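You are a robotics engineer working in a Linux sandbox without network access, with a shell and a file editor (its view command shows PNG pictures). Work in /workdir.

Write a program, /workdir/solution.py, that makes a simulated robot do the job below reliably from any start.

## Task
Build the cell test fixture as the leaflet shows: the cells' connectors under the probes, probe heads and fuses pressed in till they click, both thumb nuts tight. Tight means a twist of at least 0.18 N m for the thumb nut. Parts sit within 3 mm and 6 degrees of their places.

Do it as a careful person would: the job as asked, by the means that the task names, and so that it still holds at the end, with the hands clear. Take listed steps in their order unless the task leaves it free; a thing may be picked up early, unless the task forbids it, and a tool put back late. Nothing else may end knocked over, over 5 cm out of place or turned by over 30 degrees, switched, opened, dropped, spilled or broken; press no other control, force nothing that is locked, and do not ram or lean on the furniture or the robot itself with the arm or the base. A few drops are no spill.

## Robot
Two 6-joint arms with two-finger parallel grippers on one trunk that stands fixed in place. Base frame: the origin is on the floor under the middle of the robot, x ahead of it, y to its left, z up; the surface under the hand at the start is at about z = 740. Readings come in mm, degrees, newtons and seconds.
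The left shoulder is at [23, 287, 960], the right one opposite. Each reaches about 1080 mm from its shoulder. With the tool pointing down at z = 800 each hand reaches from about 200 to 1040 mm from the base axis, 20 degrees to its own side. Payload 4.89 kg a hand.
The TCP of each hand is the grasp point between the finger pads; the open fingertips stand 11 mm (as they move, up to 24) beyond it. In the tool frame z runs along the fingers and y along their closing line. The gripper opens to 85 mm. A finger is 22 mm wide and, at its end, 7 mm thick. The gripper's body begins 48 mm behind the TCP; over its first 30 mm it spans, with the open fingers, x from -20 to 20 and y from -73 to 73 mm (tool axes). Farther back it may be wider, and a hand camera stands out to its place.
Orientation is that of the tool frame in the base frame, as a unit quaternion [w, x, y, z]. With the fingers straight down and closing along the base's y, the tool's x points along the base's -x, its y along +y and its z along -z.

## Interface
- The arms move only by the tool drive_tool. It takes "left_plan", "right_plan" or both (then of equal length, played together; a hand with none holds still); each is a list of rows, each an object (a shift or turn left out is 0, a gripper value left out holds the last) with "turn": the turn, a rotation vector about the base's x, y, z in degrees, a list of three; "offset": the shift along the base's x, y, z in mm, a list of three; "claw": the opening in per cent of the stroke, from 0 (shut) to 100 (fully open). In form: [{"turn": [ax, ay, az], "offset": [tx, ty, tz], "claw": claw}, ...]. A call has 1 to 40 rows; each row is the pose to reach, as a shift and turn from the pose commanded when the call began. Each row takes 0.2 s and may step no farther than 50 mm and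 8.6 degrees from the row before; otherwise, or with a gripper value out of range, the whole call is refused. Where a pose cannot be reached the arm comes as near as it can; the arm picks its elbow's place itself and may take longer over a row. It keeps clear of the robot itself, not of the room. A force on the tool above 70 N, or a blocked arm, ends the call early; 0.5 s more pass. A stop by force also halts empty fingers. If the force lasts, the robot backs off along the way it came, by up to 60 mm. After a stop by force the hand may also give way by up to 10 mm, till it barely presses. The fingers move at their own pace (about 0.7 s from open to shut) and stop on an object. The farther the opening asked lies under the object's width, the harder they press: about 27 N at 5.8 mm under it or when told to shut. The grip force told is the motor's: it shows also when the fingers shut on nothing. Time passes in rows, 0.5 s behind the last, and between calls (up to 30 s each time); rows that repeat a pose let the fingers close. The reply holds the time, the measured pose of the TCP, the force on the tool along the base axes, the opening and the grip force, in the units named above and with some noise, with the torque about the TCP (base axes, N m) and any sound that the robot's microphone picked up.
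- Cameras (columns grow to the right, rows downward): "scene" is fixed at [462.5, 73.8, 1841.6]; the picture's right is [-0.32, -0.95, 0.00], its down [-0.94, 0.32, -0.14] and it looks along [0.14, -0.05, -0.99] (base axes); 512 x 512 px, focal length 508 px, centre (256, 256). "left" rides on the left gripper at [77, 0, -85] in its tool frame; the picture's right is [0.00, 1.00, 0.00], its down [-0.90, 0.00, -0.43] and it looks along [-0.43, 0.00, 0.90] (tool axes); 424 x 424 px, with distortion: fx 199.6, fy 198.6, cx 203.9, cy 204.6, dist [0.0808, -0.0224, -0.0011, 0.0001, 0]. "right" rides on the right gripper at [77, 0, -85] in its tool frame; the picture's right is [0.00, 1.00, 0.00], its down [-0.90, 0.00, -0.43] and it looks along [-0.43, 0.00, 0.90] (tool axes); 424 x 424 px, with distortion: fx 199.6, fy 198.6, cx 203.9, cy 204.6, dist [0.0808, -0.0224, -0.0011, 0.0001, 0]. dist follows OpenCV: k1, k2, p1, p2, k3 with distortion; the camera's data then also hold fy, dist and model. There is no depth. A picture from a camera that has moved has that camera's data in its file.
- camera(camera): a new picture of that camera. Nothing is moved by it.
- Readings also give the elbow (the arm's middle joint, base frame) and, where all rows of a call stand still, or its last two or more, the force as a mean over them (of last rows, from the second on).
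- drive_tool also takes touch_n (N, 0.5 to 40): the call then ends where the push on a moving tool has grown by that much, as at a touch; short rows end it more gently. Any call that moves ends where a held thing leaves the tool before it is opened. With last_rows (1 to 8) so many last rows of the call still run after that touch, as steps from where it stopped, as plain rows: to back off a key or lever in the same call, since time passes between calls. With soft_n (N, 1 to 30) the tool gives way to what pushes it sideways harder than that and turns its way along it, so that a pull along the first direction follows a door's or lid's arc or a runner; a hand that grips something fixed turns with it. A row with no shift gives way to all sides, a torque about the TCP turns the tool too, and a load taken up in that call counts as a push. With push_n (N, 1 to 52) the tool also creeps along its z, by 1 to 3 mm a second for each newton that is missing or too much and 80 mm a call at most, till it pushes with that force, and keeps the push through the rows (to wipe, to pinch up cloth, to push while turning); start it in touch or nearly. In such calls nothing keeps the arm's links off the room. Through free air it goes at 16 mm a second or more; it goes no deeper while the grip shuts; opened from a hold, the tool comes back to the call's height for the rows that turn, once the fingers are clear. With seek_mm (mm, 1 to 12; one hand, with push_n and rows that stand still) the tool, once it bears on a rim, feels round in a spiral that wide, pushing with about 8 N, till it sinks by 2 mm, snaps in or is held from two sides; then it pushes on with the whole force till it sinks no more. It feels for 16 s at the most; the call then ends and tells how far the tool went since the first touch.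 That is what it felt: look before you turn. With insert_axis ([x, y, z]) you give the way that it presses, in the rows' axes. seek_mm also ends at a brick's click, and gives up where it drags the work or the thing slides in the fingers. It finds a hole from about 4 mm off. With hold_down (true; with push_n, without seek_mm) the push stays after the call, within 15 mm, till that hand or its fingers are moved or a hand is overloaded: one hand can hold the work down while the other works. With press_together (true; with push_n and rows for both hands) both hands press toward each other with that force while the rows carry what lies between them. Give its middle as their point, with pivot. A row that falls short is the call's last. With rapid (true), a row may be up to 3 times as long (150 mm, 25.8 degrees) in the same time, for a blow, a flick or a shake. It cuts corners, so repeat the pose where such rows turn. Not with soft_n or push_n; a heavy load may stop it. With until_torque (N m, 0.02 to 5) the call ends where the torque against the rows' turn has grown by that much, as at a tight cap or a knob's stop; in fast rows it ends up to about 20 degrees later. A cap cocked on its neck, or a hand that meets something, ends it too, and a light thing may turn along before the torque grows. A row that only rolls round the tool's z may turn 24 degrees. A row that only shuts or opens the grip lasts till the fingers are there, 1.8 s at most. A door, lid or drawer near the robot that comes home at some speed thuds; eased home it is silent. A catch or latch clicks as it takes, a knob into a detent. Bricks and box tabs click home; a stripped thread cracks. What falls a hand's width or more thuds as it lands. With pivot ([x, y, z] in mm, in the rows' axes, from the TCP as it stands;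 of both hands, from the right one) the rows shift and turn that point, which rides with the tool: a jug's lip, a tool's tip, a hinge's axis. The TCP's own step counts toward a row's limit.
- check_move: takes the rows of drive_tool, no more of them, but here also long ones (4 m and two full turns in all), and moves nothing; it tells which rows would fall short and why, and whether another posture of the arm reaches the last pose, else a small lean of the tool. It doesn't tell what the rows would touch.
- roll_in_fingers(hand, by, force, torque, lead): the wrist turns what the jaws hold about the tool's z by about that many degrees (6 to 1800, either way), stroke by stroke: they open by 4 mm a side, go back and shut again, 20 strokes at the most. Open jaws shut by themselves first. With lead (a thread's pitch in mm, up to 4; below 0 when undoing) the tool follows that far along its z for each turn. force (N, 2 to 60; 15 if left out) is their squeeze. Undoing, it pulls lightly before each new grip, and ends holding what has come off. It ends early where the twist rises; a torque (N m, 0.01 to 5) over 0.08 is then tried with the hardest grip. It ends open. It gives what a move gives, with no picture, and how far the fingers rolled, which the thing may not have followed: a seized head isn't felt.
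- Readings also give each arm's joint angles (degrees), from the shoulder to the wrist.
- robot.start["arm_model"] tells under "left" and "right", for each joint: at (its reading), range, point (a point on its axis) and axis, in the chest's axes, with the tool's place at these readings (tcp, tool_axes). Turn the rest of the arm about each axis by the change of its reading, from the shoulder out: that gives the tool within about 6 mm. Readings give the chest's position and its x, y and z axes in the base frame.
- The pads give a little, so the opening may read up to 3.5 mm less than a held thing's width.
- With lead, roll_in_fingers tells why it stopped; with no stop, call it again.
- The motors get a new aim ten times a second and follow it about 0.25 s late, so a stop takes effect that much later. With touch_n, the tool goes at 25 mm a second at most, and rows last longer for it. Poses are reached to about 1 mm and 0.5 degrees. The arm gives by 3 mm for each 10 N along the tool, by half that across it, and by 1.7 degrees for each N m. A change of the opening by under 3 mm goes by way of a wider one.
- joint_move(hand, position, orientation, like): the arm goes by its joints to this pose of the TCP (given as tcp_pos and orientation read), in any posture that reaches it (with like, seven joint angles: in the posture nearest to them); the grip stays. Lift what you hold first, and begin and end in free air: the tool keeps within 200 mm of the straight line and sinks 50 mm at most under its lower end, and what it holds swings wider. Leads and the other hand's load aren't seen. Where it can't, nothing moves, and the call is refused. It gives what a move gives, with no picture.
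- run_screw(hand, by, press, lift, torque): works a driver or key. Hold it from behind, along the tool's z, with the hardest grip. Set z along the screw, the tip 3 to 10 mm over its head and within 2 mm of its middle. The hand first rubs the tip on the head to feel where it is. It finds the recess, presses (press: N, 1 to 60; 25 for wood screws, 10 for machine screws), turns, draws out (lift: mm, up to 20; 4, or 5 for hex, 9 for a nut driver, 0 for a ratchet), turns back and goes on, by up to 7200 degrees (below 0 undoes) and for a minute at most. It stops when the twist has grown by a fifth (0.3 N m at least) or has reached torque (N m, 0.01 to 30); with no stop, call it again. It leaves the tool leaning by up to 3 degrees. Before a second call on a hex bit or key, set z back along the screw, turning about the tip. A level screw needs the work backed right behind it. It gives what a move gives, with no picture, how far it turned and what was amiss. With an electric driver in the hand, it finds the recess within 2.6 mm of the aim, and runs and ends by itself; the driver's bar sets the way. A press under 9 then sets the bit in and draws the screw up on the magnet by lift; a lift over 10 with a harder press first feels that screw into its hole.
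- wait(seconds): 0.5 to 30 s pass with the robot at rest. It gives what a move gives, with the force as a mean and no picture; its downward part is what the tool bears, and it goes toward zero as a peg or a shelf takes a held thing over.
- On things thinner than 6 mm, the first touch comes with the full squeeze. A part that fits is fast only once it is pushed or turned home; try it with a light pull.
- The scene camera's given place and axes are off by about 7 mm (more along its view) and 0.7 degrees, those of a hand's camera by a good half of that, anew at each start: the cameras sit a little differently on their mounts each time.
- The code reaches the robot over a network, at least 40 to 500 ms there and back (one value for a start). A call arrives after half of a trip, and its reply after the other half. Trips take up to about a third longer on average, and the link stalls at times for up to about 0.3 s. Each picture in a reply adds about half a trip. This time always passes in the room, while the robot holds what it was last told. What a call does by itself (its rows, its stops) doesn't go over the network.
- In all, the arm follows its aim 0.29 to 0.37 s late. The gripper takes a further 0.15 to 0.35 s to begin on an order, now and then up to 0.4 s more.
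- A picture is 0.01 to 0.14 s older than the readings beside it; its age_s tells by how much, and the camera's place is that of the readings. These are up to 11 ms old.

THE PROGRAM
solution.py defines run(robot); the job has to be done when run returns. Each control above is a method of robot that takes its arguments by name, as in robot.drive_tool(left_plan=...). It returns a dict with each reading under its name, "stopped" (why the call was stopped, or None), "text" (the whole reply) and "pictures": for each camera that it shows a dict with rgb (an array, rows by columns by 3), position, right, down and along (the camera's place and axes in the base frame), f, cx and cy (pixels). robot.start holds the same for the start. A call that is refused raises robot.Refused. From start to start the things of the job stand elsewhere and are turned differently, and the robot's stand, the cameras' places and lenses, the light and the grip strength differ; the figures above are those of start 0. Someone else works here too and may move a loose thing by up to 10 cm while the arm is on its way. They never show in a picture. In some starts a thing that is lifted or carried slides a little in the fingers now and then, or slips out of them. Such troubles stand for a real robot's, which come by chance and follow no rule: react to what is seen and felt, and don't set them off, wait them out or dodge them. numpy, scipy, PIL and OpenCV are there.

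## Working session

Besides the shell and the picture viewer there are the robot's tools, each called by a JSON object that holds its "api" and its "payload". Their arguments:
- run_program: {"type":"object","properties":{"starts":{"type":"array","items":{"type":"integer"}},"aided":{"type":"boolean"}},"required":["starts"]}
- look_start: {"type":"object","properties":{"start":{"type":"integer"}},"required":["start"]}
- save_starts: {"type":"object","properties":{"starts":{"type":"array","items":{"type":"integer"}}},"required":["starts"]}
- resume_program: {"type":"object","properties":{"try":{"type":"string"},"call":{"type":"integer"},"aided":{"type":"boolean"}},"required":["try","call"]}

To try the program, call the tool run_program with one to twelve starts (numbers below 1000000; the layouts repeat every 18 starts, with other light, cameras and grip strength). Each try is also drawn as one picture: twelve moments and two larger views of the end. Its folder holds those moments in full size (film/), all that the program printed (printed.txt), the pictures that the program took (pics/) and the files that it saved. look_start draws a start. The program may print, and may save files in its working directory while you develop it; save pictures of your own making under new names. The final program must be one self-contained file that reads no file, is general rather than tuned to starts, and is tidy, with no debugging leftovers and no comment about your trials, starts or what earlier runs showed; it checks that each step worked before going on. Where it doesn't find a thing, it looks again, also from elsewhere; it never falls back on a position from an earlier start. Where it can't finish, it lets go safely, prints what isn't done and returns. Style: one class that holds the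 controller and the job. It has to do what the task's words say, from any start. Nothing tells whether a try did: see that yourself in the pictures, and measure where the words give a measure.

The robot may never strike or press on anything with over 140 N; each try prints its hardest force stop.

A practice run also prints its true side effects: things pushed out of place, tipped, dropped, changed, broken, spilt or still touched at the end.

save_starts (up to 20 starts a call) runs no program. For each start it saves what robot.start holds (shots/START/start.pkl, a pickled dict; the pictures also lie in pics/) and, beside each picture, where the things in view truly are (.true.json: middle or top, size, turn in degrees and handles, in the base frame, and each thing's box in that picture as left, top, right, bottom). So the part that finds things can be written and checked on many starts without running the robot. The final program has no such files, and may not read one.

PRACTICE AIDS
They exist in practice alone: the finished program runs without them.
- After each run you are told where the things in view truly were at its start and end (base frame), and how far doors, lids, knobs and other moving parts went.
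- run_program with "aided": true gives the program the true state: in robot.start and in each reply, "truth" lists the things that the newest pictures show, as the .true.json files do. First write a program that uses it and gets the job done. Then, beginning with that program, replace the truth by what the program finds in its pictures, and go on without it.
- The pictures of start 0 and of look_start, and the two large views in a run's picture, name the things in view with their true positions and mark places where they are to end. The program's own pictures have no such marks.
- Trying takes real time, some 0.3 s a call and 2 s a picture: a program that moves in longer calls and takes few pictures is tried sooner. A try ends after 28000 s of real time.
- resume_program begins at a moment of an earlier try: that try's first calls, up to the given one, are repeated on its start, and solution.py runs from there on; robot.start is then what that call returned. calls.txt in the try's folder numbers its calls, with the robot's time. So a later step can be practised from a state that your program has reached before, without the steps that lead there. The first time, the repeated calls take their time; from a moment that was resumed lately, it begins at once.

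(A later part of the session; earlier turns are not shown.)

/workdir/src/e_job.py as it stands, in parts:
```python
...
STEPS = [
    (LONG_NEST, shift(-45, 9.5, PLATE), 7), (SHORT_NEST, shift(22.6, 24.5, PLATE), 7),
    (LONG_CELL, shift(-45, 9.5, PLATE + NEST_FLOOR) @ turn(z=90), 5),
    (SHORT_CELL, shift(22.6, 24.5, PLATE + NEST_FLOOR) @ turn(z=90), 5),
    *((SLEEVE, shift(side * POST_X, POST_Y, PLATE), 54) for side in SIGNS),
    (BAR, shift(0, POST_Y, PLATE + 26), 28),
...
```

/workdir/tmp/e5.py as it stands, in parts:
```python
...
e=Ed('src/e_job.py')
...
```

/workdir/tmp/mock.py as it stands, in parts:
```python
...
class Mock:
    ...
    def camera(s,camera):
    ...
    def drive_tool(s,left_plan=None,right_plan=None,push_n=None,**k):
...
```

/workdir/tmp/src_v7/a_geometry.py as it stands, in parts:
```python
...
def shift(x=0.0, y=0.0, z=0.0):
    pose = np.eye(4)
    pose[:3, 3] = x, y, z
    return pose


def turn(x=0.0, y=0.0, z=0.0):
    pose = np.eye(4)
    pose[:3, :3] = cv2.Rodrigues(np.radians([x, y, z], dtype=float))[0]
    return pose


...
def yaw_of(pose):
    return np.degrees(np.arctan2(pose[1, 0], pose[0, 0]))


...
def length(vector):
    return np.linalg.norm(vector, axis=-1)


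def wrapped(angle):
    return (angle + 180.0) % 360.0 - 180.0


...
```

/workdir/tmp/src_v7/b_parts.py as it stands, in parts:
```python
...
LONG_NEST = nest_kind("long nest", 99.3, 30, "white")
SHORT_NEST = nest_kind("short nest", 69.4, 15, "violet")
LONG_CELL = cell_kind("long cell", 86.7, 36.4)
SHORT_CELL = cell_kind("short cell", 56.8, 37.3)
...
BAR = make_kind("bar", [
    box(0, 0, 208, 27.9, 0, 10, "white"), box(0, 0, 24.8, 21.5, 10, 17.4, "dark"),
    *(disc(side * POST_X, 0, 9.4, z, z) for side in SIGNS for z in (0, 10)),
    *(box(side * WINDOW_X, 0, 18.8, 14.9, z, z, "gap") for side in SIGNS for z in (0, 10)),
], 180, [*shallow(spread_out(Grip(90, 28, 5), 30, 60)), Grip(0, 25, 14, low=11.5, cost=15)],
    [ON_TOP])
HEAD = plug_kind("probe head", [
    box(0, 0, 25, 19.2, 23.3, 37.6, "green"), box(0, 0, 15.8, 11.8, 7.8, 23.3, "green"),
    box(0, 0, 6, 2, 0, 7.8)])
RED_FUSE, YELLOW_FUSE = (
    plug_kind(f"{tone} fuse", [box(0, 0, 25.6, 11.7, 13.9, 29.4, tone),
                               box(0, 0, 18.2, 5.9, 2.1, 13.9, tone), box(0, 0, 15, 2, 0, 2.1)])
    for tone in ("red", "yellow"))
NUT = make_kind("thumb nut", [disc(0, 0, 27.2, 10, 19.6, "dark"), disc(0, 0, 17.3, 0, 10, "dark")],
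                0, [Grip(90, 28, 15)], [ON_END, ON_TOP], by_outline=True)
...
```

{"api": "resume_program", "payload": {"try": "026_start108", "call": 451, "aided": true}}

```text
start 108: the program ran to its end; ended at 1165 s after 1 calls; force stops 0; side effects: none; picture: runs/027_start108/film.png
truly, at the start (base frame, mm): fixture base middle [605.0, 306.0, 776.0], turned -16.0 degrees; long cell nest middle [676.0, 465.0, 747.0], turned 88.0 degrees; long reference cell middle [827.0, 406.0, 756.0], turned -11.0 degrees; short cell nest middle [558.0, 132.0, 747.0], turned 98.0 degrees; short reference cell middle [811.0, 321.0, 756.0], turned -11.0 degrees; probe bar middle [764.0, 113.0, 749.0], turned 30.0 degrees; spacer sleeve middle [541.0, -158.0, 753.0], turned 35.0 degrees; clamp bush middle [841.0, -232.0, 745.0], turned -94.0 degrees; spacer sleeve middle [540.0, 13.0, 753.0], turned -10.0 degrees; clamp bush middle [791.0, -321.0, 745.0], turned -72.0 degrees; thumb nut middle [562.0, -232.0, 750.0], turned -87.0 degrees; probe head middle [520.0, -30.0, 759.0], turned 38.0 degrees; thumb nut middle [834.0, -180.0, 750.0], turned 47.0 degrees; probe head middle [739.0, -8.0, 759.0], turned 48.0 degrees; red fuse plug middle [698.0, -175.0, 755.0], turned 177.0 degrees; yellow fuse plug middle [681.0, -314.0, 755.0], turned 150.0 degrees
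truly, at the end (base frame, mm): fixture base middle [605.0, 306.0, 776.0], turned -15.0 degrees; long cell nest middle [564.0, 327.0, 765.0], turned 165.0 degrees; long reference cell middle [564.0, 327.0, 769.0], turned 75.0 degrees; short cell nest middle [634.0, 324.0, 765.0], turned 165.0 degrees; short reference cell middle [634.0, 323.0, 769.0], turned 75.0 degrees; probe bar middle [617.0, 346.0, 793.0], turned -16.0 degrees; clamp bush middle [530.0, 371.0, 799.0], turned 13.0 degrees; spacer sleeve middle [530.0, 371.0, 771.0], turned 65.0 degrees; clamp bush middle [703.0, 322.0, 799.0], turned -24.0 degrees; thumb nut middle [703.0, 323.0, 814.0], turned -35.0 degrees; probe head middle [650.0, 337.0, 791.0], turned -15.0 degrees; thumb nut middle [530.0, 371.0, 814.0], turned 126.0 degrees; probe head middle [584.0, 356.0, 791.0], turned -15.0 degrees; red fuse plug middle [632.0, 252.0, 776.0], turned 165.0 degrees; yellow fuse plug middle [673.0, 241.0, 776.0], turned 164.0 degrees
spacer sleeve [704.0, 323.0, 771.0] 0
clamp bush [530.0, 371.0, 799.0] 0
spacer sleeve [530.0, 371.0, 771.0] 0
clamp bush [703.0, 322.0, 799.0] 0
thumb nut [703.0, 323.0, 814.0] 0
thumb nut [530.0, 371.0, 814.0] 0
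```

```bash
cd /workdir && cp tmp/solution_clean_v7.py solution.py && cmp solution.py runs/026_start108/solution.py && echo restored; ls runs | tail -2
```

```text
restored
026_start97
027_start108
```

```bash
cd /workdir && cmp solution.py runs/026_start108/solution.py && echo same; ls runs | tail -3; python3 -c "print([(s,s%18) for s in (111,112,113,114,116,117,126,127,128,129,130,133)])"
```

```text
same
026_start110
026_start97
027_start108
[(111, 3), (112, 4), (113, 5), (114, 6), (116, 8), (117, 9), (126, 0), (127, 1), (128, 2), (129, 3), (130, 4), (133, 7)]
```

{"api": "run_program", "payload": {"starts": [111,112,113,114,116,117,127,128,129,130,131,133]}}

```text
start 111: the program ran to its end; ended at 1169 s after 425 calls; force stops 0; side effects: none; picture: runs/028_start111/film.png
truly, at the start (base frame, mm): fixture base middle [653.0, 140.0, 776.0], turned -90.0 degrees; long cell nest middle [595.0, 436.0, 747.0], turned -167.0 degrees; long reference cell middle [768.0, 454.0, 756.0], turned -10.0 degrees; short cell nest middle [471.0, 149.0, 747.0], turned -21.0 degrees; short reference cell middle [753.0, 369.0, 756.0], turned -10.0 degrees; probe bar middle [765.0, 134.0, 749.0], turned -85.0 degrees; spacer sleeve middle [765.0, -163.0, 753.0], turned 71.0 degrees; clamp bush middle [687.0, -50.0, 745.0], turned 170.0 degrees; spacer sleeve middle [722.0, -8.0, 753.0], turned -170.0 degrees; clamp bush middle [918.0, -86.0, 745.0], turned -15.0 degrees; thumb nut middle [738.0, -229.0, 750.0], turned -29.0 degrees; probe head middle [477.0, 44.0, 759.0], turned 11.0 degrees; thumb nut middle [455.0, -166.0, 750.0], turned 160.0 degrees; probe head middle [719.0, -112.0, 759.0], turned -43.0 degrees; red fuse plug middle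 [645.0, -39.0, 755.0], turned 57.0 degrees; yellow fuse plug middle [580.0, -283.0, 755.0], turned -143.0 degrees
truly, at the end (base frame, mm): fixture base middle [652.0, 140.0, 776.0], turned -90.0 degrees; long cell nest middle [662.0, 185.0, 765.0], turned 90.0 degrees; long reference cell middle [662.0, 185.0, 769.0], turned 0.0 degrees; short cell nest middle [677.0, 117.0, 765.0], turned -90.0 degrees; short reference cell middle [676.0, 118.0, 769.0], turned 0.0 degrees; probe bar middle [695.0, 140.0, 793.0], turned -90.0 degrees; spacer sleeve middle [694.0, 50.0, 771.0], turned 131.0 degrees; clamp bush middle [695.0, 230.0, 799.0], turned -159.0 degrees; spacer sleeve middle [695.0, 230.0, 771.0], turned -171.0 degrees; clamp bush middle [695.0, 50.0, 799.0], turned -30.0 degrees; probe head middle [695.0, 106.0, 791.0], turned -90.0 degrees; thumb nut middle [695.0, 230.0, 814.0], turned -131.0 degrees; probe head middle [695.0, 174.0, 791.0], turned -90.0 degrees; cell rest middle [760.0, 412.0, 747.0], turned -100.0 degrees
The fixture is built.

start 112: the program ran to its end; ended at 1252 s after 467 calls; force stops 0; side effects: none; picture: runs/028_start112/film.png
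truly, at the start (base frame, mm): fixture base middle [703.0, 140.0, 776.0], turned -90.0 degrees; long cell nest middle [625.0, 314.0, 747.0], turned 72.0 degrees; long reference cell middle [763.0, 480.0, 756.0], turned 1.0 degrees; short cell nest middle [644.0, 456.0, 747.0], turned 113.0 degrees; short reference cell middle [765.0, 394.0, 756.0], turned 1.0 degrees; probe bar middle [822.0, 74.0, 749.0], turned -89.0 degrees; spacer sleeve middle [603.0, 21.0, 753.0], turned -148.0 degrees; clamp bush middle [797.0, -275.0, 745.0], turned 64.0 degrees; spacer sleeve middle [544.0, -61.0, 753.0], turned 119.0 degrees; clamp bush middle [715.0, -190.0, 745.0], turned 164.0 degrees; thumb nut middle [712.0, -56.0, 750.0], turned 74.0 degrees; probe head middle [696.0, -136.0, 759.0], turned -23.0 degrees; thumb nut middle [742.0, -317.0, 750.0], turned 133.0 degrees; probe head middle [582.0, -288.0, 759.0], turned -63.0 degrees; red fuse plug middle [894.0, -117.0, 755.0], turned 73.0 degrees; yellow fuse plug middle [819.0, -251.0, 755.0], turned 115.0 degrees
truly, at the end (base frame, mm): fixture base middle [703.0, 140.0, 776.0], turned -90.0 degrees; long cell nest middle [712.0, 185.0, 765.0], turned 90.0 degrees; long reference cell middle [712.0, 186.0, 769.0], turned 0.0 degrees; short cell nest middle [728.0, 117.0, 765.0], turned 90.0 degrees; short reference cell middle [727.0, 118.0, 769.0], turned 0.0 degrees; probe bar middle [745.0, 140.0, 793.0], turned -90.0 degrees; spacer sleeve middle [745.0, 230.0, 771.0], turned 141.0 degrees; clamp bush middle [745.0, 50.0, 799.0], turned 62.0 degrees; spacer sleeve middle [746.0, 50.0, 771.0], turned 119.0 degrees; clamp bush middle [745.0, 230.0, 799.0], turned 160.0 degrees; thumb nut middle [745.0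, 50.0, 814.0], turned 52.0 degrees; probe head middle [745.0, 106.0, 791.0], turned -90.0 degrees; thumb nut middle [745.0, 230.0, 814.0], turned -164.0 degrees; probe head middle [745.0, 174.0, 791.0], turned -90.0 degrees; red fuse plug middle [658.0, 100.0, 776.0], turned 90.0 degrees; yellow fuse plug middle [658.0, 58.0, 776.0], turned -90.0 degrees
short nest: it slipped out of the fingers
yellow fuse: it has slid in the fingers
The fixture is built.

start 113: the program ran to its end; ended at 1233 s after 517 calls; force stops 0; side effects: none; picture: runs/028_start113/film.png
truly, at the start (base frame, mm): fixture base middle [782.0, 204.0, 776.0], turned 78.0 degrees; long cell nest middle [815.0, 564.0, 747.0], turned 86.0 degrees; long reference cell middle [946.0, 459.0, 756.0], turned -1.0 degrees; short cell nest middle [782.0, 391.0, 747.0], turned 22.0 degrees; short reference cell middle [944.0, 373.0, 756.0], turned -1.0 degrees; probe bar middle [954.0, 168.0, 749.0], turned -106.0 degrees; spacer sleeve middle [957.0, -110.0, 753.0], turned 1.0 degrees; clamp bush middle [678.0, 18.0, 745.0], turned -39.0 degrees; spacer sleeve middle [611.0, 176.0, 753.0], turned -92.0 degrees; clamp bush middle [860.0, -169.0, 745.0], turned 150.0 degrees; thumb nut middle [667.0, -172.0, 750.0], turned -135.0 degrees; probe head middle [638.0, 79.0, 759.0], turned 103.0 degrees; thumb nut middle [809.0, -44.0, 750.0], turned 70.0 degrees; probe head middle [888.0, 3.0, 759.0], turned -74.0 degrees; red fuse plug middle [811.0, 18.0, 755.0], turned -31.0 degrees; yellow fuse plug middle [731.0, -242.0, 755.0], turned -116.0 degrees
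truly, at the end (base frame, mm): fixture base middle [782.0, 204.0, 776.0], turned 79.0 degrees; long cell nest middle [764.0, 162.0, 765.0], turned 78.0 degrees; long reference cell middle [765.0, 162.0, 769.0], turned 168.0 degrees; short cell nest middle [763.0, 231.0, 765.0], turned 79.0 degrees; short reference cell middle [763.0, 230.0, 769.0], turned 169.0 degrees; probe bar middle [741.0, 212.0, 793.0], turned -101.0 degrees; spacer sleeve middle [759.0, 300.0, 771.0], turned 27.0 degrees; clamp bush middle [759.0, 301.0, 799.0], turned -22.0 degrees; spacer sleeve middle [723.0, 125.0, 771.0], turned -164.0 degrees; clamp bush middle [723.0, 124.0, 799.0], turned 178.0 degrees; thumb nut middle [723.0, 124.0, 814.0], turned -113.0 degrees; probe head middle [734.0, 179.0, 791.0], turned -102.0 degrees; thumb nut middle [758.0, 301.0, 814.0], turned 58.0 degrees; probe head middle [748.0, 246.0, 791.0], turned 78.0 degrees; red fuse plug middle [834.0, 235.0, 776.0], turned 78.0 degrees; yellow fuse plug middle [842.0, 276.0, 776.0], turned -101.0 degrees
long nest: it has slid in the fingers
probe head: it has slid in the fingers
red fuse: it has slid in the fingers
yellow fuse: it slipped out of the fingers
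yellow fuse: a move fell short (stopped in row 1 (left hand): the held thing left the tool; the commanded pose is now the measured one)
The fixture is built.

start 114: the program ran to its end; ended at 1084 s after 428 calls; force stops 0; side effects: none; picture: runs/028_start114/film.png
truly, at the start (base frame, mm): fixture base middle [573.0, 33.0, 776.0], turned 92.0 degrees; long cell nest middle [567.0, 316.0, 747.0], turned -4.0 degrees; long reference cell middle [822.0, 298.0, 756.0], turned -3.0 degrees; short cell nest middle [612.0, 199.0, 747.0], turned 6.0 degrees; short reference cell middle [817.0, 212.0, 756.0], turned -3.0 degrees; probe bar middle [840.0, 12.0, 749.0], turned -90.0 degrees; spacer sleeve middle [651.0, -149.0, 753.0], turned 142.0 degrees; clamp bush middle [800.0, -340.0, 745.0], turned -166.0 degrees; spacer sleeve middle [776.0, -257.0, 753.0], turned 165.0 degrees; clamp bush middle [794.0, -155.0, 745.0], turned -139.0 degrees; thumb nut middle [764.0, -447.0, 750.0], turned 143.0 degrees; probe head middle [775.0, 56.0, 759.0], turned -129.0 degrees; thumb nut middle [754.0, -105.0, 750.0], turned 8.0 degrees; probe head middle [689.0, 29.0, 759.0], turned -25.0 degrees; red fuse plug middle [832.0, -392.0, 755.0], turned -166.0 degrees; yellow fuse plug middle [579.0, -135.0, 755.0], turned 10.0 degrees
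truly, at the end (base frame, mm): fixture base middle [572.0, 33.0, 776.0], turned 91.0 degrees; long cell nest middle [563.0, -13.0, 765.0], turned -89.0 degrees; long reference cell middle [563.0, -12.0, 769.0], turned -179.0 degrees; short cell nest middle [546.0, 54.0, 765.0], turned 91.0 degrees; short reference cell middle [547.0, 55.0, 769.0], turned -179.0 degrees; probe bar middle [529.0, 32.0, 793.0], turned -89.0 degrees; spacer sleeve middle [531.0, -59.0, 771.0], turned 143.0 degrees; thumb nut middle [527.0, 121.0, 814.0], turned -174.0 degrees; probe head middle [530.0, -2.0, 791.0], turned -89.0 degrees; thumb nut middle [531.0, -58.0, 814.0], turned 45.0 degrees; probe head middle [528.0, 66.0, 791.0], turned 91.0 degrees; red fuse plug middle [615.0, 74.0, 776.0], turned -89.0 degrees; yellow fuse plug middle [614.0, 116.0, 776.0], turned 91.0 degrees; parts holder middle [650.0, -285.0, 753.0], turned -90.0 degrees
bar: it has slid in the fingers
thumb nut: it is not quite where it was
The fixture is built.

start 116: the program ran to its end; ended at 1199 s after 410 calls; force stops 0; side effects: none; picture: runs/028_start116/film.png
truly, at the start (base frame, mm): fixture base middle [689.0, -43.0, 776.0], turned -175.0 degrees; long cell nest middle [628.0, 129.0, 747.0], turned 88.0 degrees; long reference cell middle [822.0, 320.0, 756.0], turned 10.0 degrees; short cell nest middle [654.0, 217.0, 747.0], turned -19.0 degrees; short reference cell middle [836.0, 235.0, 756.0], turned 10.0 degrees; probe bar middle [853.0, 14.0, 749.0], turned 80.0 degrees; spacer sleeve middle [675.0, -514.0, 753.0], turned -19.0 degrees; clamp bush middle [775.0, -171.0, 745.0], turned -32.0 degrees; spacer sleeve middle [561.0, -282.0, 753.0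], turned 141.0 degrees; clamp bush middle [988.0, -277.0, 745.0], turned -124.0 degrees; thumb nut middle [479.0, -339.0, 750.0], turned -56.0 degrees; probe head middle [764.0, -376.0, 759.0], turned 111.0 degrees; thumb nut middle [788.0, -266.0, 750.0], turned 102.0 degrees; probe head middle [583.0, -228.0, 759.0], turned 18.0 degrees; red fuse plug middle [855.0, -348.0, 755.0], turned 118.0 degrees; yellow fuse plug middle [723.0, -198.0, 755.0], turned 93.0 degrees
truly, at the end (base frame, mm): fixture base middle [689.0, -43.0, 776.0], turned -175.0 degrees; long cell nest middle [735.0, -49.0, 765.0], turned 5.0 degrees; long reference cell middle [735.0, -48.0, 769.0], turned -85.0 degrees; short cell nest middle [669.0, -69.0, 765.0], turned -175.0 degrees; short reference cell middle [669.0, -68.0, 769.0], turned -85.0 degrees; probe bar middle [693.0, -85.0, 793.0], turned -175.0 degrees; spacer sleeve middle [783.0, -78.0, 771.0], turned 16.0 degrees; clamp bush middle [602.0, -93.0, 799.0], turned -17.0 degrees; spacer sleeve middle [603.0, -93.0, 771.0], turned -154.0 degrees; clamp bush middle [782.0, -78.0, 799.0], turned -179.0 degrees; thumb nut middle [782.0, -78.0, 814.0], turned -44.0 degrees; probe head middle [659.0, -88.0, 791.0], turned -175.0 degrees; thumb nut middle [603.0, -93.0, 814.0], turned 109.0 degrees; probe head middle [727.0, -82.0, 791.0], turned 5.0 degrees; red fuse plug middle [646.0, -2.0, 776.0], turned -175.0 degrees; yellow fuse plug middle [604.0, -5.0, 776.0], turned 5.0 degrees
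The fixture is built.

start 117: the program ran to its end; ended at 1236 s after 469 calls; force stops 0; side effects: none; picture: runs/028_start117/film.png
truly, at the start (base frame, mm): fixture base middle [628.0, 246.0, 776.0], turned -168.0 degrees; long cell nest middle [899.0, 547.0, 747.0], turned -93.0 degrees; long reference cell middle [864.0, 433.0, 756.0], turned -1.0 degrees; short cell nest middle [568.0, 394.0, 747.0], turned -77.0 degrees; short reference cell middle [863.0, 347.0, 756.0], turned -1.0 degrees; probe bar middle [866.0, 180.0, 749.0], turned -115.0 degrees; spacer sleeve middle [710.0, 50.0, 753.0], turned -129.0 degrees; clamp bush middle [552.0, -20.0, 745.0], turned -91.0 degrees; spacer sleeve middle [811.0, -108.0, 753.0], turned 139.0 degrees; clamp bush middle [916.0, 34.0, 745.0], turned 67.0 degrees; thumb nut middle [759.0, 109.0, 750.0], turned 29.0 degrees; probe head middle [755.0, -247.0, 759.0], turned 87.0 degrees; thumb nut middle [826.0, -159.0, 750.0], turned 61.0 degrees; probe head middle [745.0, -306.0, 759.0], turned 21.0 degrees; red fuse plug middle [899.0, -51.0, 755.0], turned -126.0 degrees; yellow fuse plug middle [751.0, -50.0, 755.0], turned 0.0 degrees
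truly, at the end (base frame, mm): fixture base middle [623.0, 241.0, 776.0], turned -168.0 degrees; long cell nest middle [669.0, 242.0, 765.0], turned -168.0 degrees; long reference cell middle [669.0, 242.0, 769.0], turned -78.0 degrees; short cell nest middle [606.0, 213.0, 765.0], turned -168.0 degrees; short reference cell middle [606.0, 213.0, 769.0], turned -77.0 degrees; probe bar middle [632.0, 200.0, 793.0], turned -168.0 degrees; clamp bush middle [720.0, 218.0, 799.0], turned 80.0 degrees; thumb nut middle [720.0, 219.0, 814.0], turned 12.0 degrees; probe head middle [665.0, 207.0, 791.0], turned 12.0 degrees; thumb nut middle [544.0, 181.0, 814.0], turned 107.0 degrees; probe head middle [599.0, 193.0, 791.0], turned 12.0 degrees; red fuse plug middle [575.0, 277.0, 776.0], turned -168.0 degrees; yellow fuse plug middle [534.0, 268.0, 776.0], turned 12.0 degrees
short nest: it slipped out of the fingers
sleeve: it slipped out of the fingers
The fixture is built.

start 127: the program ran to its end; ended at 1291 s after 539 calls; force stops 0; side effects: none; picture: runs/028_start127/film.png
truly, at the start (base frame, mm): fixture base middle [651.0, 126.0, 776.0], turned 80.0 degrees; long cell nest middle [1048.0, 385.0, 747.0], turned 22.0 degrees; long reference cell middle [884.0, 433.0, 756.0], turned 4.0 degrees; short cell nest middle [625.0, 347.0, 747.0], turned -76.0 degrees; short reference cell middle [890.0, 347.0, 756.0], turned 4.0 degrees; probe bar middle [884.0, 100.0, 749.0], turned -86.0 degrees; spacer sleeve middle [895.0, -66.0, 753.0], turned -75.0 degrees; clamp bush middle [620.0, -244.0, 745.0], turned -21.0 degrees; spacer sleeve middle [736.0, -43.0, 753.0], turned 119.0 degrees; clamp bush middle [841.0, -204.0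, 745.0], turned 124.0 degrees; thumb nut middle [967.0, -299.0, 750.0], turned 77.0 degrees; probe head middle [845.0, -100.0, 759.0], turned -71.0 degrees; thumb nut middle [659.0, -338.0, 750.0], turned 22.0 degrees; probe head middle [789.0, 49.0, 759.0], turned -121.0 degrees; red fuse plug middle [971.0, -171.0, 755.0], turned 55.0 degrees; yellow fuse plug middle [677.0, -228.0, 755.0], turned 61.0 degrees
truly, at the end (base frame, mm): fixture base middle [651.0, 126.0, 776.0], turned 80.0 degrees; long cell nest middle [634.0, 83.0, 765.0], turned 80.0 degrees; long reference cell middle [634.0, 82.0, 769.0], turned 170.0 degrees; short cell nest middle [631.0, 152.0, 765.0], turned -100.0 degrees; short reference cell middle [631.0, 152.0, 769.0], turned 170.0 degrees; probe bar middle [609.0, 134.0, 793.0], turned -100.0 degrees; clamp bush middle [624.0, 222.0, 799.0], turned 28.0 degrees; spacer sleeve middle [593.0, 44.0, 771.0], turned 103.0 degrees; clamp bush middle [593.0, 45.0, 799.0], turned 131.0 degrees; thumb nut middle [625.0, 222.0, 814.0], turned 137.0 degrees; probe head middle [615.0, 167.0, 791.0], turned 79.0 degrees; thumb nut middle [593.0, 45.0, 814.0], turned 53.0 degrees; probe head middle [603.0, 100.0, 791.0], turned -100.0 degrees; red fuse plug middle [702.0, 157.0, 776.0], turned 80.0 degrees; yellow fuse plug middle [709.0, 199.0, 776.0], turned 80.0 degrees
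short cell: it may not sit right
The fixture is built.

start 128: the program ran to its end; ended at 1470 s after 543 calls; force stops 0; side effects: none; picture: runs/028_start128/film.png
truly, at the start (base frame, mm): fixture base middle [715.0, 227.0, 776.0], turned 86.0 degrees; long cell nest middle [726.0, 478.0, 747.0], turned -154.0 degrees; long reference cell middle [870.0, 460.0, 756.0], turned 3.0 degrees; short cell nest middle [993.0, 551.0, 747.0], turned 58.0 degrees; short reference cell middle [875.0, 374.0, 756.0], turned 3.0 degrees; probe bar middle [873.0, 138.0, 749.0], turned -104.0 degrees; spacer sleeve middle [557.0, 183.0, 753.0], turned -109.0 degrees; clamp bush middle [497.0, 54.0, 745.0], turned -144.0 degrees; spacer sleeve middle [600.0, 171.0, 753.0], turned -74.0 degrees; clamp bush middle [884.0, -133.0, 745.0], turned 111.0 degrees; thumb nut middle [836.0, -83.0, 750.0], turned 6.0 degrees; probe head middle [764.0, -142.0, 759.0], turned -67.0 degrees; thumb nut middle [704.0, -270.0, 750.0], turned -59.0 degrees; probe head middle [856.0, -31.0, 759.0], turned 52.0 degrees; red fuse plug middle [660.0, 37.0, 755.0], turned -76.0 degrees; yellow fuse plug middle [612.0, 58.0, 755.0], turned 100.0 degrees
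truly, at the end (base frame, mm): fixture base middle [714.0, 227.0, 776.0], turned 86.0 degrees; long cell nest middle [702.0, 183.0, 765.0], turned -94.0 degrees; long reference cell middle [701.0, 183.0, 769.0], turned 176.0 degrees; short cell nest middle [691.0, 251.0, 765.0], turned -93.0 degrees; short reference cell middle [691.0, 251.0, 769.0], turned 177.0 degrees; probe bar middle [672.0, 231.0, 793.0], turned 86.0 degrees; clamp bush middle [677.0, 320.0, 799.0], turned -116.0 degrees; spacer sleeve middle [678.0, 320.0, 771.0], turned -70.0 degrees; thumb nut middle [666.0, 140.0, 814.0], turned -90.0 degrees; probe head middle [674.0, 265.0, 791.0], turned 87.0 degrees; thumb nut middle [677.0, 320.0, 814.0], turned 8.0 degrees; probe head middle [670.0, 197.0, 791.0], turned 87.0 degrees; red fuse plug middle [761.0, 264.0, 776.0], turned 87.0 degrees; yellow fuse plug middle [764.0, 307.0, 776.0], turned -93.0 degrees
short nest: it is not quite where it was
short nest: it slipped out of the fingers
long cell: it has slid in the fingers
bar: it slipped out of the fingers
The fixture is built.

start 129: the program ran to its end; ended at 1116 s after 432 calls; force stops 0; side effects: none; picture: runs/028_start129/film.png
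truly, at the start (base frame, mm): fixture base middle [652.0, 140.0, 776.0], turned -90.0 degrees; long cell nest middle [595.0, 436.0, 747.0], turned -167.0 degrees; long reference cell middle [768.0, 454.0, 756.0], turned -10.0 degrees; short cell nest middle [471.0, 149.0, 747.0], turned -21.0 degrees; short reference cell middle [753.0, 370.0, 756.0], turned -10.0 degrees; probe bar middle [765.0, 134.0, 749.0], turned -84.0 degrees; spacer sleeve middle [765.0, -163.0, 753.0], turned 71.0 degrees; clamp bush middle [687.0, -49.0, 745.0], turned 170.0 degrees; spacer sleeve middle [722.0, -8.0, 753.0], turned -170.0 degrees; clamp bush middle [918.0, -86.0, 745.0], turned -15.0 degrees; thumb nut middle [738.0, -229.0, 750.0], turned -29.0 degrees; probe head middle [477.0, 44.0, 759.0], turned 11.0 degrees; thumb nut middle [455.0, -166.0, 750.0], turned 160.0 degrees; probe head middle [719.0, -111.0, 759.0], turned -43.0 degrees; red fuse plug middle [645.0, -39.0, 755.0], turned 57.0 degrees; yellow fuse plug middle [580.0, -283.0, 755.0], turned -143.0 degrees
truly, at the end (base frame, mm): fixture base middle [652.0, 140.0, 776.0], turned -90.0 degrees; long cell nest middle [662.0, 185.0, 765.0], turned 90.0 degrees; long reference cell middle [662.0, 185.0, 769.0], turned 0.0 degrees; short cell nest middle [677.0, 117.0, 765.0], turned -90.0 degrees; short reference cell middle [677.0, 118.0, 769.0], turned 0.0 degrees; probe bar middle [695.0, 139.0, 793.0], turned -90.0 degrees; spacer sleeve middle [695.0, 50.0, 771.0], turned 132.0 degrees; clamp bush middle [695.0, 231.0, 799.0], turned -159.0 degrees; spacer sleeve middle [695.0, 230.0, 771.0], turned -172.0 degrees; thumb nut middle [695.0, 50.0, 814.0], turned 6.0 degrees; probe head middle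 [695.0, 173.0, 791.0], turned -90.0 degrees; thumb nut middle [695.0, 230.0, 814.0], turned -132.0 degrees; probe head middle [695.0, 105.0, 791.0], turned -90.0 degrees; red fuse plug middle [608.0, 100.0, 776.0], turned 90.0 degrees; yellow fuse plug middle [608.0, 59.0, 776.0], turned -90.0 degrees; cell rest middle [760.0, 412.0, 747.0], turned -100.0 degrees
The fixture is built.

start 130: the program ran to its end; ended at 1132 s after 438 calls; force stops 0; side effects: none; picture: runs/028_start130/film.png
truly, at the start (base frame, mm): fixture base middle [703.0, 140.0, 776.0], turned -90.0 degrees; long cell nest middle [625.0, 314.0, 747.0], turned 72.0 degrees; long reference cell middle [763.0, 480.0, 756.0], turned 1.0 degrees; short cell nest middle [644.0, 456.0, 747.0], turned 113.0 degrees; short reference cell middle [765.0, 394.0, 756.0], turned 1.0 degrees; probe bar middle [822.0, 74.0, 749.0], turned -89.0 degrees; spacer sleeve middle [603.0, 21.0, 753.0], turned -148.0 degrees; clamp bush middle [797.0, -275.0, 745.0], turned 64.0 degrees; spacer sleeve middle [544.0, -61.0, 753.0], turned 119.0 degrees; clamp bush middle [715.0, -190.0, 745.0], turned 164.0 degrees; thumb nut middle [712.0, -56.0, 750.0], turned 74.0 degrees; probe head middle [696.0, -136.0, 759.0], turned -23.0 degrees; thumb nut middle [742.0, -317.0, 750.0], turned 133.0 degrees; probe head middle [582.0, -288.0, 759.0], turned -63.0 degrees; red fuse plug middle [894.0, -117.0, 755.0], turned 73.0 degrees; yellow fuse plug middle [819.0, -251.0, 755.0], turned 115.0 degrees
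truly, at the end (base frame, mm): fixture base middle [702.0, 140.0, 776.0], turned -90.0 degrees; long cell nest middle [712.0, 185.0, 765.0], turned 90.0 degrees; long reference cell middle [712.0, 185.0, 769.0], turned 0.0 degrees; short cell nest middle [727.0, 117.0, 765.0], turned 90.0 degrees; short reference cell middle [726.0, 117.0, 769.0], turned 0.0 degrees; probe bar middle [745.0, 139.0, 793.0], turned -90.0 degrees; spacer sleeve middle [745.0, 230.0, 771.0], turned 152.0 degrees; clamp bush middle [745.0, 50.0, 799.0], turned 63.0 degrees; spacer sleeve middle [745.0, 50.0, 771.0], turned 128.0 degrees; clamp bush middle [745.0, 230.0, 799.0], turned 159.0 degrees; thumb nut middle [745.0, 230.0, 814.0], turned 83.0 degrees; probe head middle [745.0, 105.0, 791.0], turned -90.0 degrees; probe head middle [745.0, 173.0, 791.0], turned -90.0 degrees; cell rest middle [764.0, 437.0, 747.0], turned -89.0 degrees
sleeve: it is not quite where it was
The fixture is built.

start 131: the program ran to its end; ended at 1313 s after 538 calls; force stops 0; side effects: none; picture: runs/028_start131/film.png
truly, at the start (base frame, mm): fixture base middle [782.0, 204.0, 776.0], turned 78.0 degrees; long cell nest middle [815.0, 564.0, 747.0], turned 86.0 degrees; long reference cell middle [946.0, 459.0, 756.0], turned -1.0 degrees; short cell nest middle [782.0, 391.0, 747.0], turned 22.0 degrees; short reference cell middle [944.0, 373.0, 756.0], turned -1.0 degrees; probe bar middle [954.0, 168.0, 749.0], turned -106.0 degrees; spacer sleeve middle [957.0, -110.0, 753.0], turned 1.0 degrees; clamp bush middle [678.0, 18.0, 745.0], turned -39.0 degrees; spacer sleeve middle [611.0, 176.0, 753.0], turned -92.0 degrees; clamp bush middle [860.0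, -169.0, 745.0], turned 150.0 degrees; thumb nut middle [667.0, -172.0, 750.0], turned -135.0 degrees; probe head middle [638.0, 79.0, 759.0], turned 103.0 degrees; thumb nut middle [809.0, -44.0, 750.0], turned 70.0 degrees; probe head middle [888.0, 3.0, 759.0], turned -74.0 degrees; red fuse plug middle [811.0, 18.0, 755.0], turned -31.0 degrees; yellow fuse plug middle [731.0, -242.0, 755.0], turned -116.0 degrees
truly, at the end (base frame, mm): fixture base middle [782.0, 204.0, 776.0], turned 78.0 degrees; long cell nest middle [764.0, 162.0, 765.0], turned 78.0 degrees; long reference cell middle [764.0, 162.0, 769.0], turned 168.0 degrees; short cell nest middle [763.0, 232.0, 765.0], turned 79.0 degrees; short reference cell middle [763.0, 232.0, 769.0], turned 168.0 degrees; probe bar middle [741.0, 212.0, 793.0], turned -102.0 degrees; thumb nut middle [723.0, 125.0, 814.0], turned -110.0 degrees; probe head middle [734.0, 179.0, 791.0], turned -101.0 degrees; thumb nut middle [759.0, 301.0, 814.0], turned 66.0 degrees; probe head middle [748.0, 246.0, 791.0], turned 78.0 degrees; red fuse plug middle [834.0, 234.0, 776.0], turned 78.0 degrees; yellow fuse plug middle [843.0, 276.0, 776.0], turned -101.0 degrees
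long nest: it slipped out of the fingers
long cell: it slipped out of the fingers
short cell: it may not sit right
yellow fuse: it has slid in the fingers
The fixture is built.

start 133: the program ran to its end; ended at 1052 s after 411 calls; force stops 0; side effects: none; picture: runs/028_start133/film.png
truly, at the start (base frame, mm): fixture base middle [564.0, 70.0, 776.0], turned -178.0 degrees; long cell nest middle [631.0, 402.0, 747.0], turned -149.0 degrees; long reference cell middle [758.0, 349.0, 756.0], turned -3.0 degrees; short cell nest middle [469.0, 227.0, 747.0], turned -165.0 degrees; short reference cell middle [754.0, 264.0, 756.0], turned -3.0 degrees; probe bar middle [755.0, -53.0, 749.0], turned -97.0 degrees; spacer sleeve middle [757.0, 84.0, 753.0], turned -19.0 degrees; clamp bush middle [655.0, -178.0, 745.0], turned 115.0 degrees; spacer sleeve middle [681.0, -91.0, 753.0], turned 118.0 degrees; clamp bush middle [935.0, -298.0, 745.0], turned 62.0 degrees; thumb nut middle [825.0, -287.0, 750.0], turned 15.0 degrees; probe head middle [791.0, -417.0, 759.0], turned -126.0 degrees; thumb nut middle [681.0, -38.0, 750.0], turned -160.0 degrees; probe head middle [748.0, -203.0, 759.0], turned -157.0 degrees; red fuse plug middle [700.0, 45.0, 755.0], turned -72.0 degrees; yellow fuse plug middle [737.0, -366.0, 755.0], turned 66.0 degrees
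truly, at the end (base frame, mm): fixture base middle [564.0, 70.0, 776.0], turned -178.0 degrees; long cell nest middle [609.0, 62.0, 765.0], turned -177.0 degrees; long reference cell middle [609.0, 63.0, 769.0], turned -88.0 degrees; short cell nest middle [543.0, 44.0, 765.0], turned -177.0 degrees; short reference cell middle [542.0, 45.0, 769.0], turned -87.0 degrees; probe bar middle [566.0, 28.0, 793.0], turned 3.0 degrees; spacer sleeve middle [656.0, 31.0, 771.0], turned -154.0 degrees; clamp bush middle [656.0, 32.0, 799.0], turned 100.0 degrees; thumb nut middle [476.0, 24.0, 814.0], turned 50.0 degrees; probe head middle [532.0, 26.0, 791.0], turned -178.0 degrees; thumb nut middle [655.0, 32.0, 814.0], turned 146.0 degrees; probe head middle [600.0, 29.0, 791.0], turned -177.0 degrees; red fuse plug middle [522.0, 113.0, 776.0], turned 3.0 degrees; yellow fuse plug middle [480.0, 111.0, 776.0], turned 2.0 degrees; parts holder middle [600.0, -235.0, 753.0], turned -90.0 degrees
The fixture is built.
```

```bash
cd /workdir && python3 - <<'E'
import cv2,glob,numpy as np
rows=[]
for s in (111,130):
    d=f'/workdir/runs/028_start{s}'
    film=cv2.imread(d+'/film.png')[600:1000]
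    fs=sorted(glob.glob(d+'/pics/*.png'),key=lambda f:int(f.split('/')[-1].split('_')[0]))
    print(s,[f.split('/')[-1] for f in fs[-6:]])
    rows.append(np.hstack([film[:,120:520],film[:,760:1160],cv2.resize(cv2.imread(fs[-2]),(400,400)),cv2.resize(cv2.imread(fs[-1]),(400,400))]))
cv2.imwrite('/workdir/tmp/a.png',np.vstack(rows))
E
tail -3 runs/028_start111/calls.txt runs/028_start130/calls.txt
```

```text
111 ['444_right.png', '454_right.png', '456_right.png', '459_right.png', '462_right.png', '464_right.png']
130 ['459_right.png', '469_right.png', '471_right.png', '475_right.png', '478_right.png', '481_right.png']tail: option used in invalid context -- 3
```

View /workdir/tmp/a.png

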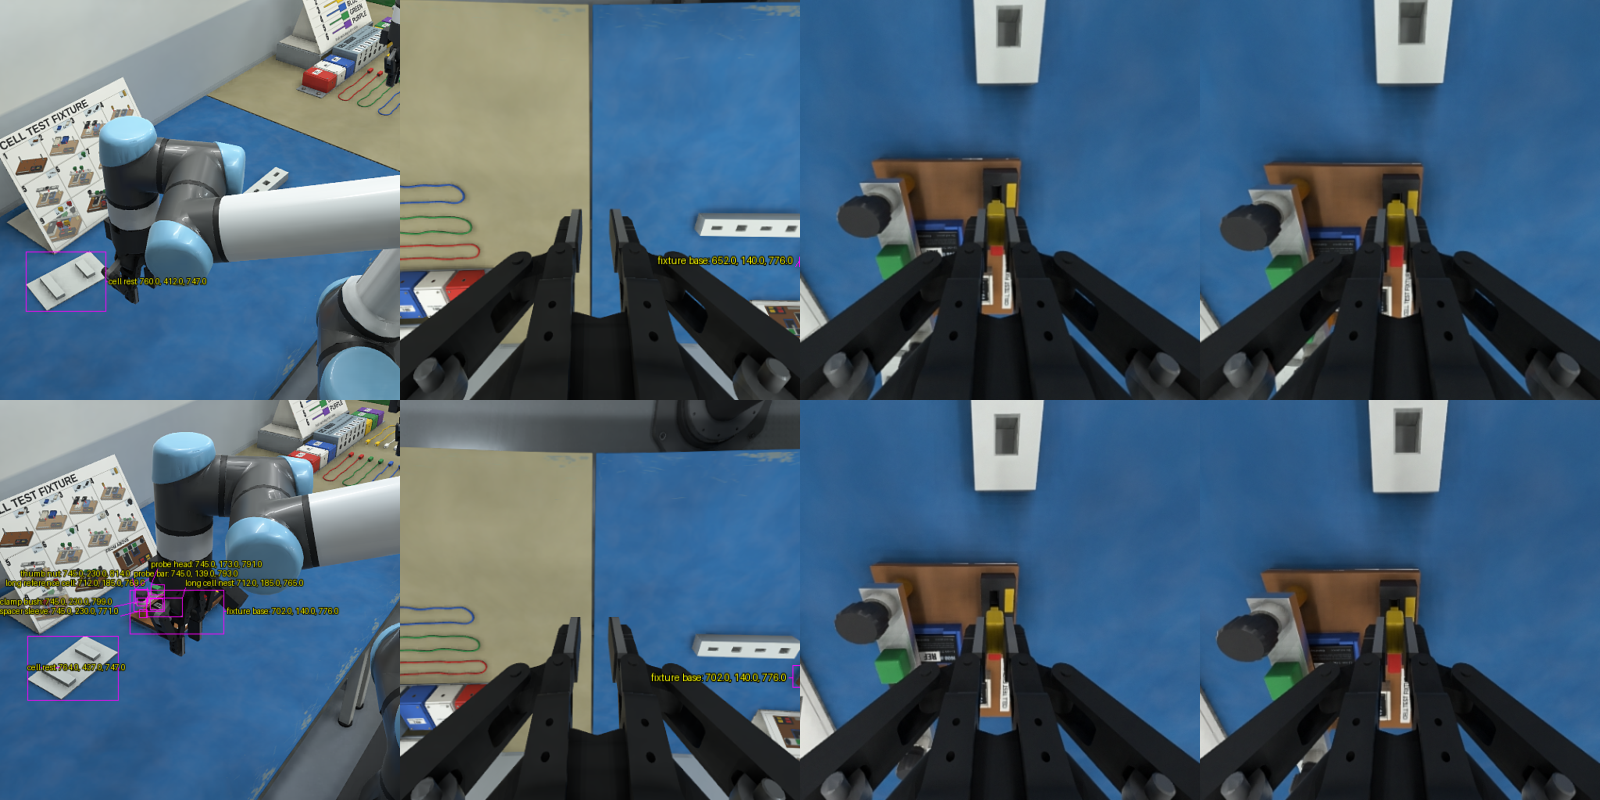

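```bash
cd /workdir && cat > solution.py <<'E'
def run(robot):
    robot.drive_tool(left_plan=[{"offset": [15 * i, -35 * i, 0]} for i in range(1, 11)])
    for t in robot.camera(camera="left").get("truth", []):
        if any(k in t["name"] for k in ("nut", "fuse")):
            print(t["name"], t["centre"], t.get("tilt"))
E
tail -n1 runs/028_start111/calls.txt; tail -n1 runs/028_start130/calls.txt
```

```text
425 1169.2 s drive_tool
438 1131.7 s drive_tool
```

{"api": "resume_program", "payload": {"try": "028_start130", "call": 438, "aided": true}}

```text
start 130: the program ran to its end; ended at 1135 s after 2 calls; force stops 0; side effects: none; picture: runs/029_start130/film.png
truly, at the start (base frame, mm): fixture base middle [703.0, 140.0, 776.0], turned -90.0 degrees; long cell nest middle [625.0, 314.0, 747.0], turned 72.0 degrees; long reference cell middle [763.0, 480.0, 756.0], turned 1.0 degrees; short cell nest middle [644.0, 456.0, 747.0], turned 113.0 degrees; short reference cell middle [765.0, 394.0, 756.0], turned 1.0 degrees; probe bar middle [822.0, 74.0, 749.0], turned -89.0 degrees; spacer sleeve middle [603.0, 21.0, 753.0], turned -148.0 degrees; clamp bush middle [797.0, -275.0, 745.0], turned 64.0 degrees; spacer sleeve middle [544.0, -61.0, 753.0], turned 119.0 degrees; clamp bush middle [715.0, -190.0, 745.0], turned 164.0 degrees; thumb nut middle [712.0, -56.0, 750.0], turned 74.0 degrees; probe head middle [696.0, -136.0, 759.0], turned -23.0 degrees; thumb nut middle [742.0, -317.0, 750.0], turned 133.0 degrees; probe head middle [582.0, -288.0, 759.0], turned -63.0 degrees; red fuse plug middle [894.0, -117.0, 755.0], turned 73.0 degrees; yellow fuse plug middle [819.0, -251.0, 755.0], turned 115.0 degrees
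truly, at the end (base frame, mm): fixture base middle [702.0, 140.0, 776.0], turned -90.0 degrees; long cell nest middle [712.0, 185.0, 765.0], turned 90.0 degrees; long reference cell middle [712.0, 185.0, 769.0], turned 0.0 degrees; short cell nest middle [727.0, 117.0, 765.0], turned 90.0 degrees; short reference cell middle [726.0, 117.0, 769.0], turned 0.0 degrees; probe bar middle [745.0, 139.0, 793.0], turned -90.0 degrees; spacer sleeve middle [745.0, 230.0, 771.0], turned 152.0 degrees; clamp bush middle [745.0, 50.0, 799.0], turned 63.0 degrees; spacer sleeve middle [745.0, 50.0, 771.0], turned 128.0 degrees; clamp bush middle [745.0, 230.0, 799.0], turned 159.0 degrees; thumb nut middle [745.0, 230.0, 814.0], turned 83.0 degrees; probe head middle [745.0, 105.0, 791.0], turned -90.0 degrees; thumb nut middle [745.0, 50.0, 814.0], turned 169.0 degrees; probe head middle [745.0, 173.0, 791.0], turned -90.0 degrees; red fuse plug middle [658.0, 100.0, 776.0], turned 90.0 degrees; yellow fuse plug middle [658.0, 58.0, 776.0], turned -90.0 degrees
thumb nut [745.0, 230.0, 814.0] 0
thumb nut [745.0, 50.0, 814.0] 0
red fuse plug [658.0, 100.0, 776.0] 0
yellow fuse plug [658.0, 58.0, 776.0] 0
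```

{"api": "resume_program", "payload": {"try": "028_start111", "call": 425, "aided": true}}

```text
start 111: the program ran to its end; ended at 1173 s after 2 calls; force stops 0; side effects: none; picture: runs/030_start111/film.png
truly, at the start (base frame, mm): fixture base middle [653.0, 140.0, 776.0], turned -90.0 degrees; long cell nest middle [595.0, 436.0, 747.0], turned -167.0 degrees; long reference cell middle [768.0, 454.0, 756.0], turned -10.0 degrees; short cell nest middle [471.0, 149.0, 747.0], turned -21.0 degrees; short reference cell middle [753.0, 369.0, 756.0], turned -10.0 degrees; probe bar middle [765.0, 134.0, 749.0], turned -85.0 degrees; spacer sleeve middle [765.0, -163.0, 753.0], turned 71.0 degrees; clamp bush middle [687.0, -50.0, 745.0], turned 170.0 degrees; spacer sleeve middle [722.0, -8.0, 753.0], turned -170.0 degrees; clamp bush middle [918.0, -86.0, 745.0], turned -15.0 degrees; thumb nut middle [738.0, -229.0, 750.0], turned -29.0 degrees; probe head middle [477.0, 44.0, 759.0], turned 11.0 degrees; thumb nut middle [455.0, -166.0, 750.0], turned 160.0 degrees; probe head middle [719.0, -112.0, 759.0], turned -43.0 degrees; red fuse plug middle [645.0, -39.0, 755.0], turned 57.0 degrees; yellow fuse plug middle [580.0, -283.0, 755.0], turned -143.0 degrees
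truly, at the end (base frame, mm): fixture base middle [652.0, 140.0, 776.0], turned -90.0 degrees; long cell nest middle [662.0, 185.0, 765.0], turned 90.0 degrees; long reference cell middle [662.0, 185.0, 769.0], turned 0.0 degrees; short cell nest middle [677.0, 117.0, 765.0], turned -90.0 degrees; short reference cell middle [676.0, 118.0, 769.0], turned 0.0 degrees; probe bar middle [695.0, 140.0, 793.0], turned -90.0 degrees; spacer sleeve middle [694.0, 50.0, 771.0], turned 131.0 degrees; clamp bush middle [695.0, 230.0, 799.0], turned -159.0 degrees; spacer sleeve middle [695.0, 230.0, 771.0], turned -171.0 degrees; clamp bush middle [695.0, 50.0, 799.0], turned -30.0 degrees; thumb nut middle [695.0, 50.0, 814.0], turned 8.0 degrees; probe head middle [695.0, 106.0, 791.0], turned -90.0 degrees; thumb nut middle [695.0, 230.0, 814.0], turned -131.0 degrees; probe head middle [695.0, 174.0, 791.0], turned -90.0 degrees; red fuse plug middle [608.0, 100.0, 776.0], turned 90.0 degrees; yellow fuse plug middle [608.0, 58.0, 776.0], turned -90.0 degrees
thumb nut [695.0, 50.0, 814.0] 0
thumb nut [695.0, 230.0, 814.0] 0
red fuse plug [608.0, 100.0, 776.0] 0
yellow fuse plug [608.0, 58.0, 776.0] 0
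```

```bash
cd /workdir && cp tmp/solution_clean_v7.py solution.py && cmp solution.py runs/028_start130/solution.py && echo restored
```

```text
restored
```

```bash
cd /workdir && cat > tmp/final_check.py <<'E'
import sys; sys.path.insert(0,'/workdir')
from solution import *
# base | long nest, long cell, short nest, short cell, bar, heads, nuts, red, yellow  (x, y, yaw)
D={
97:"563 70 -178|609 62 -178|610 63 -88|542 45 -177|542 45 -88|566 28 3|532 26 -178|600 29 -177|475 24 0|655 31 0|522 113 3|480 111 3",
108:"605 306 -15|564 327 165|564 327 75|634 324 165|634 323 75|617 346 -16|650 337 -15|584 356 -15|703 323 0|530 371 0|632 252 165|673 241 164",
109:"651 125 80|634 82 -100|634 83 170|631 152 -100|630 152 170|609 133 -100|615 167 81|603 100 -100|625 222 0|593 44 0|702 157 80|709 199 80",
110:"713 227 86|701 183 -94|701 184 177|691 252 87|690 251 176|672 231 86|674 264 87|669 197 87|665 140 0|677 320 0|760 264 87|763 307 -93",
113:"782 204 79|764 162 78|765 162 168|763 231 79|763 230 169|741 212 -101|734 179 -102|748 246 78|723 124 0|758 301 0|834 235 78|842 276 -101",
114:"572 33 91|563 -13 -89|563 -12 -179|546 54 91|547 55 -179|529 32 -89|530 -2 -89|528 66 91|527 121 0|531 -58 0|615 74 -89|614 116 91",
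116:"689 -43 -175|735 -49 5|735 -48 -85|669 -69 -175|669 -68 -85|693 -85 -175|659 -88 -175|727 -82 5|782 -78 0|603 -93 0|646 -2 -175|604 -5 5",
117:"623 241 -168|669 242 -168|669 242 -78|606 213 -168|606 213 -77|632 200 -168|665 207 12|599 193 12|720 219 0|544 181 0|575 277 -168|534 268 12",
127:"651 126 80|634 83 80|634 82 170|631 152 -100|631 152 170|609 134 -100|615 167 79|603 100 -100|625 222 0|593 45 0|702 157 80|709 199 80",
128:"714 227 86|702 183 -94|701 183 176|691 251 -93|691 251 177|672 231 86|674 265 87|670 197 87|666 140 0|677 320 0|761 264 87|764 307 -93",
131:"782 204 78|764 162 78|764 162 168|763 232 79|763 232 168|741 212 -102|734 179 -101|748 246 78|723 125 0|759 301 0|834 234 78|843 276 -101",
133:"564 70 -178|609 62 -177|609 63 -88|543 44 -177|542 45 -87|566 28 3|532 26 -178|600 29 -177|476 24 0|655 32 0|522 113 3|480 111 2",
107:"623 144 -90|633 189 -90|633 189 0|648 121 -90|649 121 0|666 144 90|666 178 89|666 110 -91|666 54 0|666 234 0|579 104 90|579 62 -90",
112:"703 140 -90|712 185 90|712 186 0|728 117 90|727 118 0|745 140 -90|745 106 -90|745 174 -90|745 50 0|745 230 0|658 100 90|658 58 -90",
130:"702 140 -90|712 185 90|712 185 0|727 117 90|726 117 0|745 139 -90|745 105 -90|745 173 -90|745 230 0|745 50 0|658 100 90|658 58 -90"}
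K=[LONG_NEST,LONG_CELL,SHORT_NEST,SHORT_CELL,BAR,HEAD,HEAD,NUT,NUT,RED_FUSE,YELLOW_FUSE]
for s,t in D.items():
    b,*P=[list(map(float,p.split())) for p in t.split('|')]; B=shift(*b[:2])@turn(z=b[2]); e=[]
    for k,p in zip(K,P):
        S=min((B@seat for kk,seat,_ in STEPS if kk is k),key=lambda S:length(S[:2,3]-p[:2]))
        e.append((length(S[:2,3]-p[:2]),abs(wrapped((p[2]-yaw_of(S))*360/k.symmetry))*k.symmetry/360 if k.symmetry else 0))
    print(s,'worst %.1f mm %.0f deg'%tuple(np.max(e,0)))
E
python3 tmp/final_check.py; for d in runs/026_* runs/028_*; do cmp -s solution.py $d/solution.py || echo DIFF $d; done
echo "tries with a drop: $(grep -l 'slipped out' runs/026_*/printed.txt runs/028_*/printed.txt | wc -l); with a slide: $(grep -l 'has slid' runs/026_*/printed.txt runs/028_*/printed.txt | wc -l); built: $(grep -l 'is built' runs/026_*/printed.txt runs/028_*/printed.txt | wc -l)"; awk 'length>100' solution.py | wc -l; grep -nE 'open\(|truth|pickle|_log' solution.py
```

```text
97 worst 1.9 mm 1 deg
108 worst 1.7 mm 1 deg
109 worst 1.1 mm 1 deg
110 worst 1.7 mm 1 deg
113 worst 1.3 mm 1 deg
114 worst 1.6 mm 0 deg
116 worst 1.4 mm 0 deg
117 worst 0.9 mm 1 deg
127 worst 1.3 mm 1 deg
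128 worst 1.3 mm 1 deg
131 worst 1.3 mm 1 deg
133 worst 1.4 mm 1 deg
107 worst 1.6 mm 1 deg
112 worst 1.1 mm 0 deg
130 worst 1.1 mm 0 deg
tries with a drop: 9; with a slide: 8; built: 24
0
```

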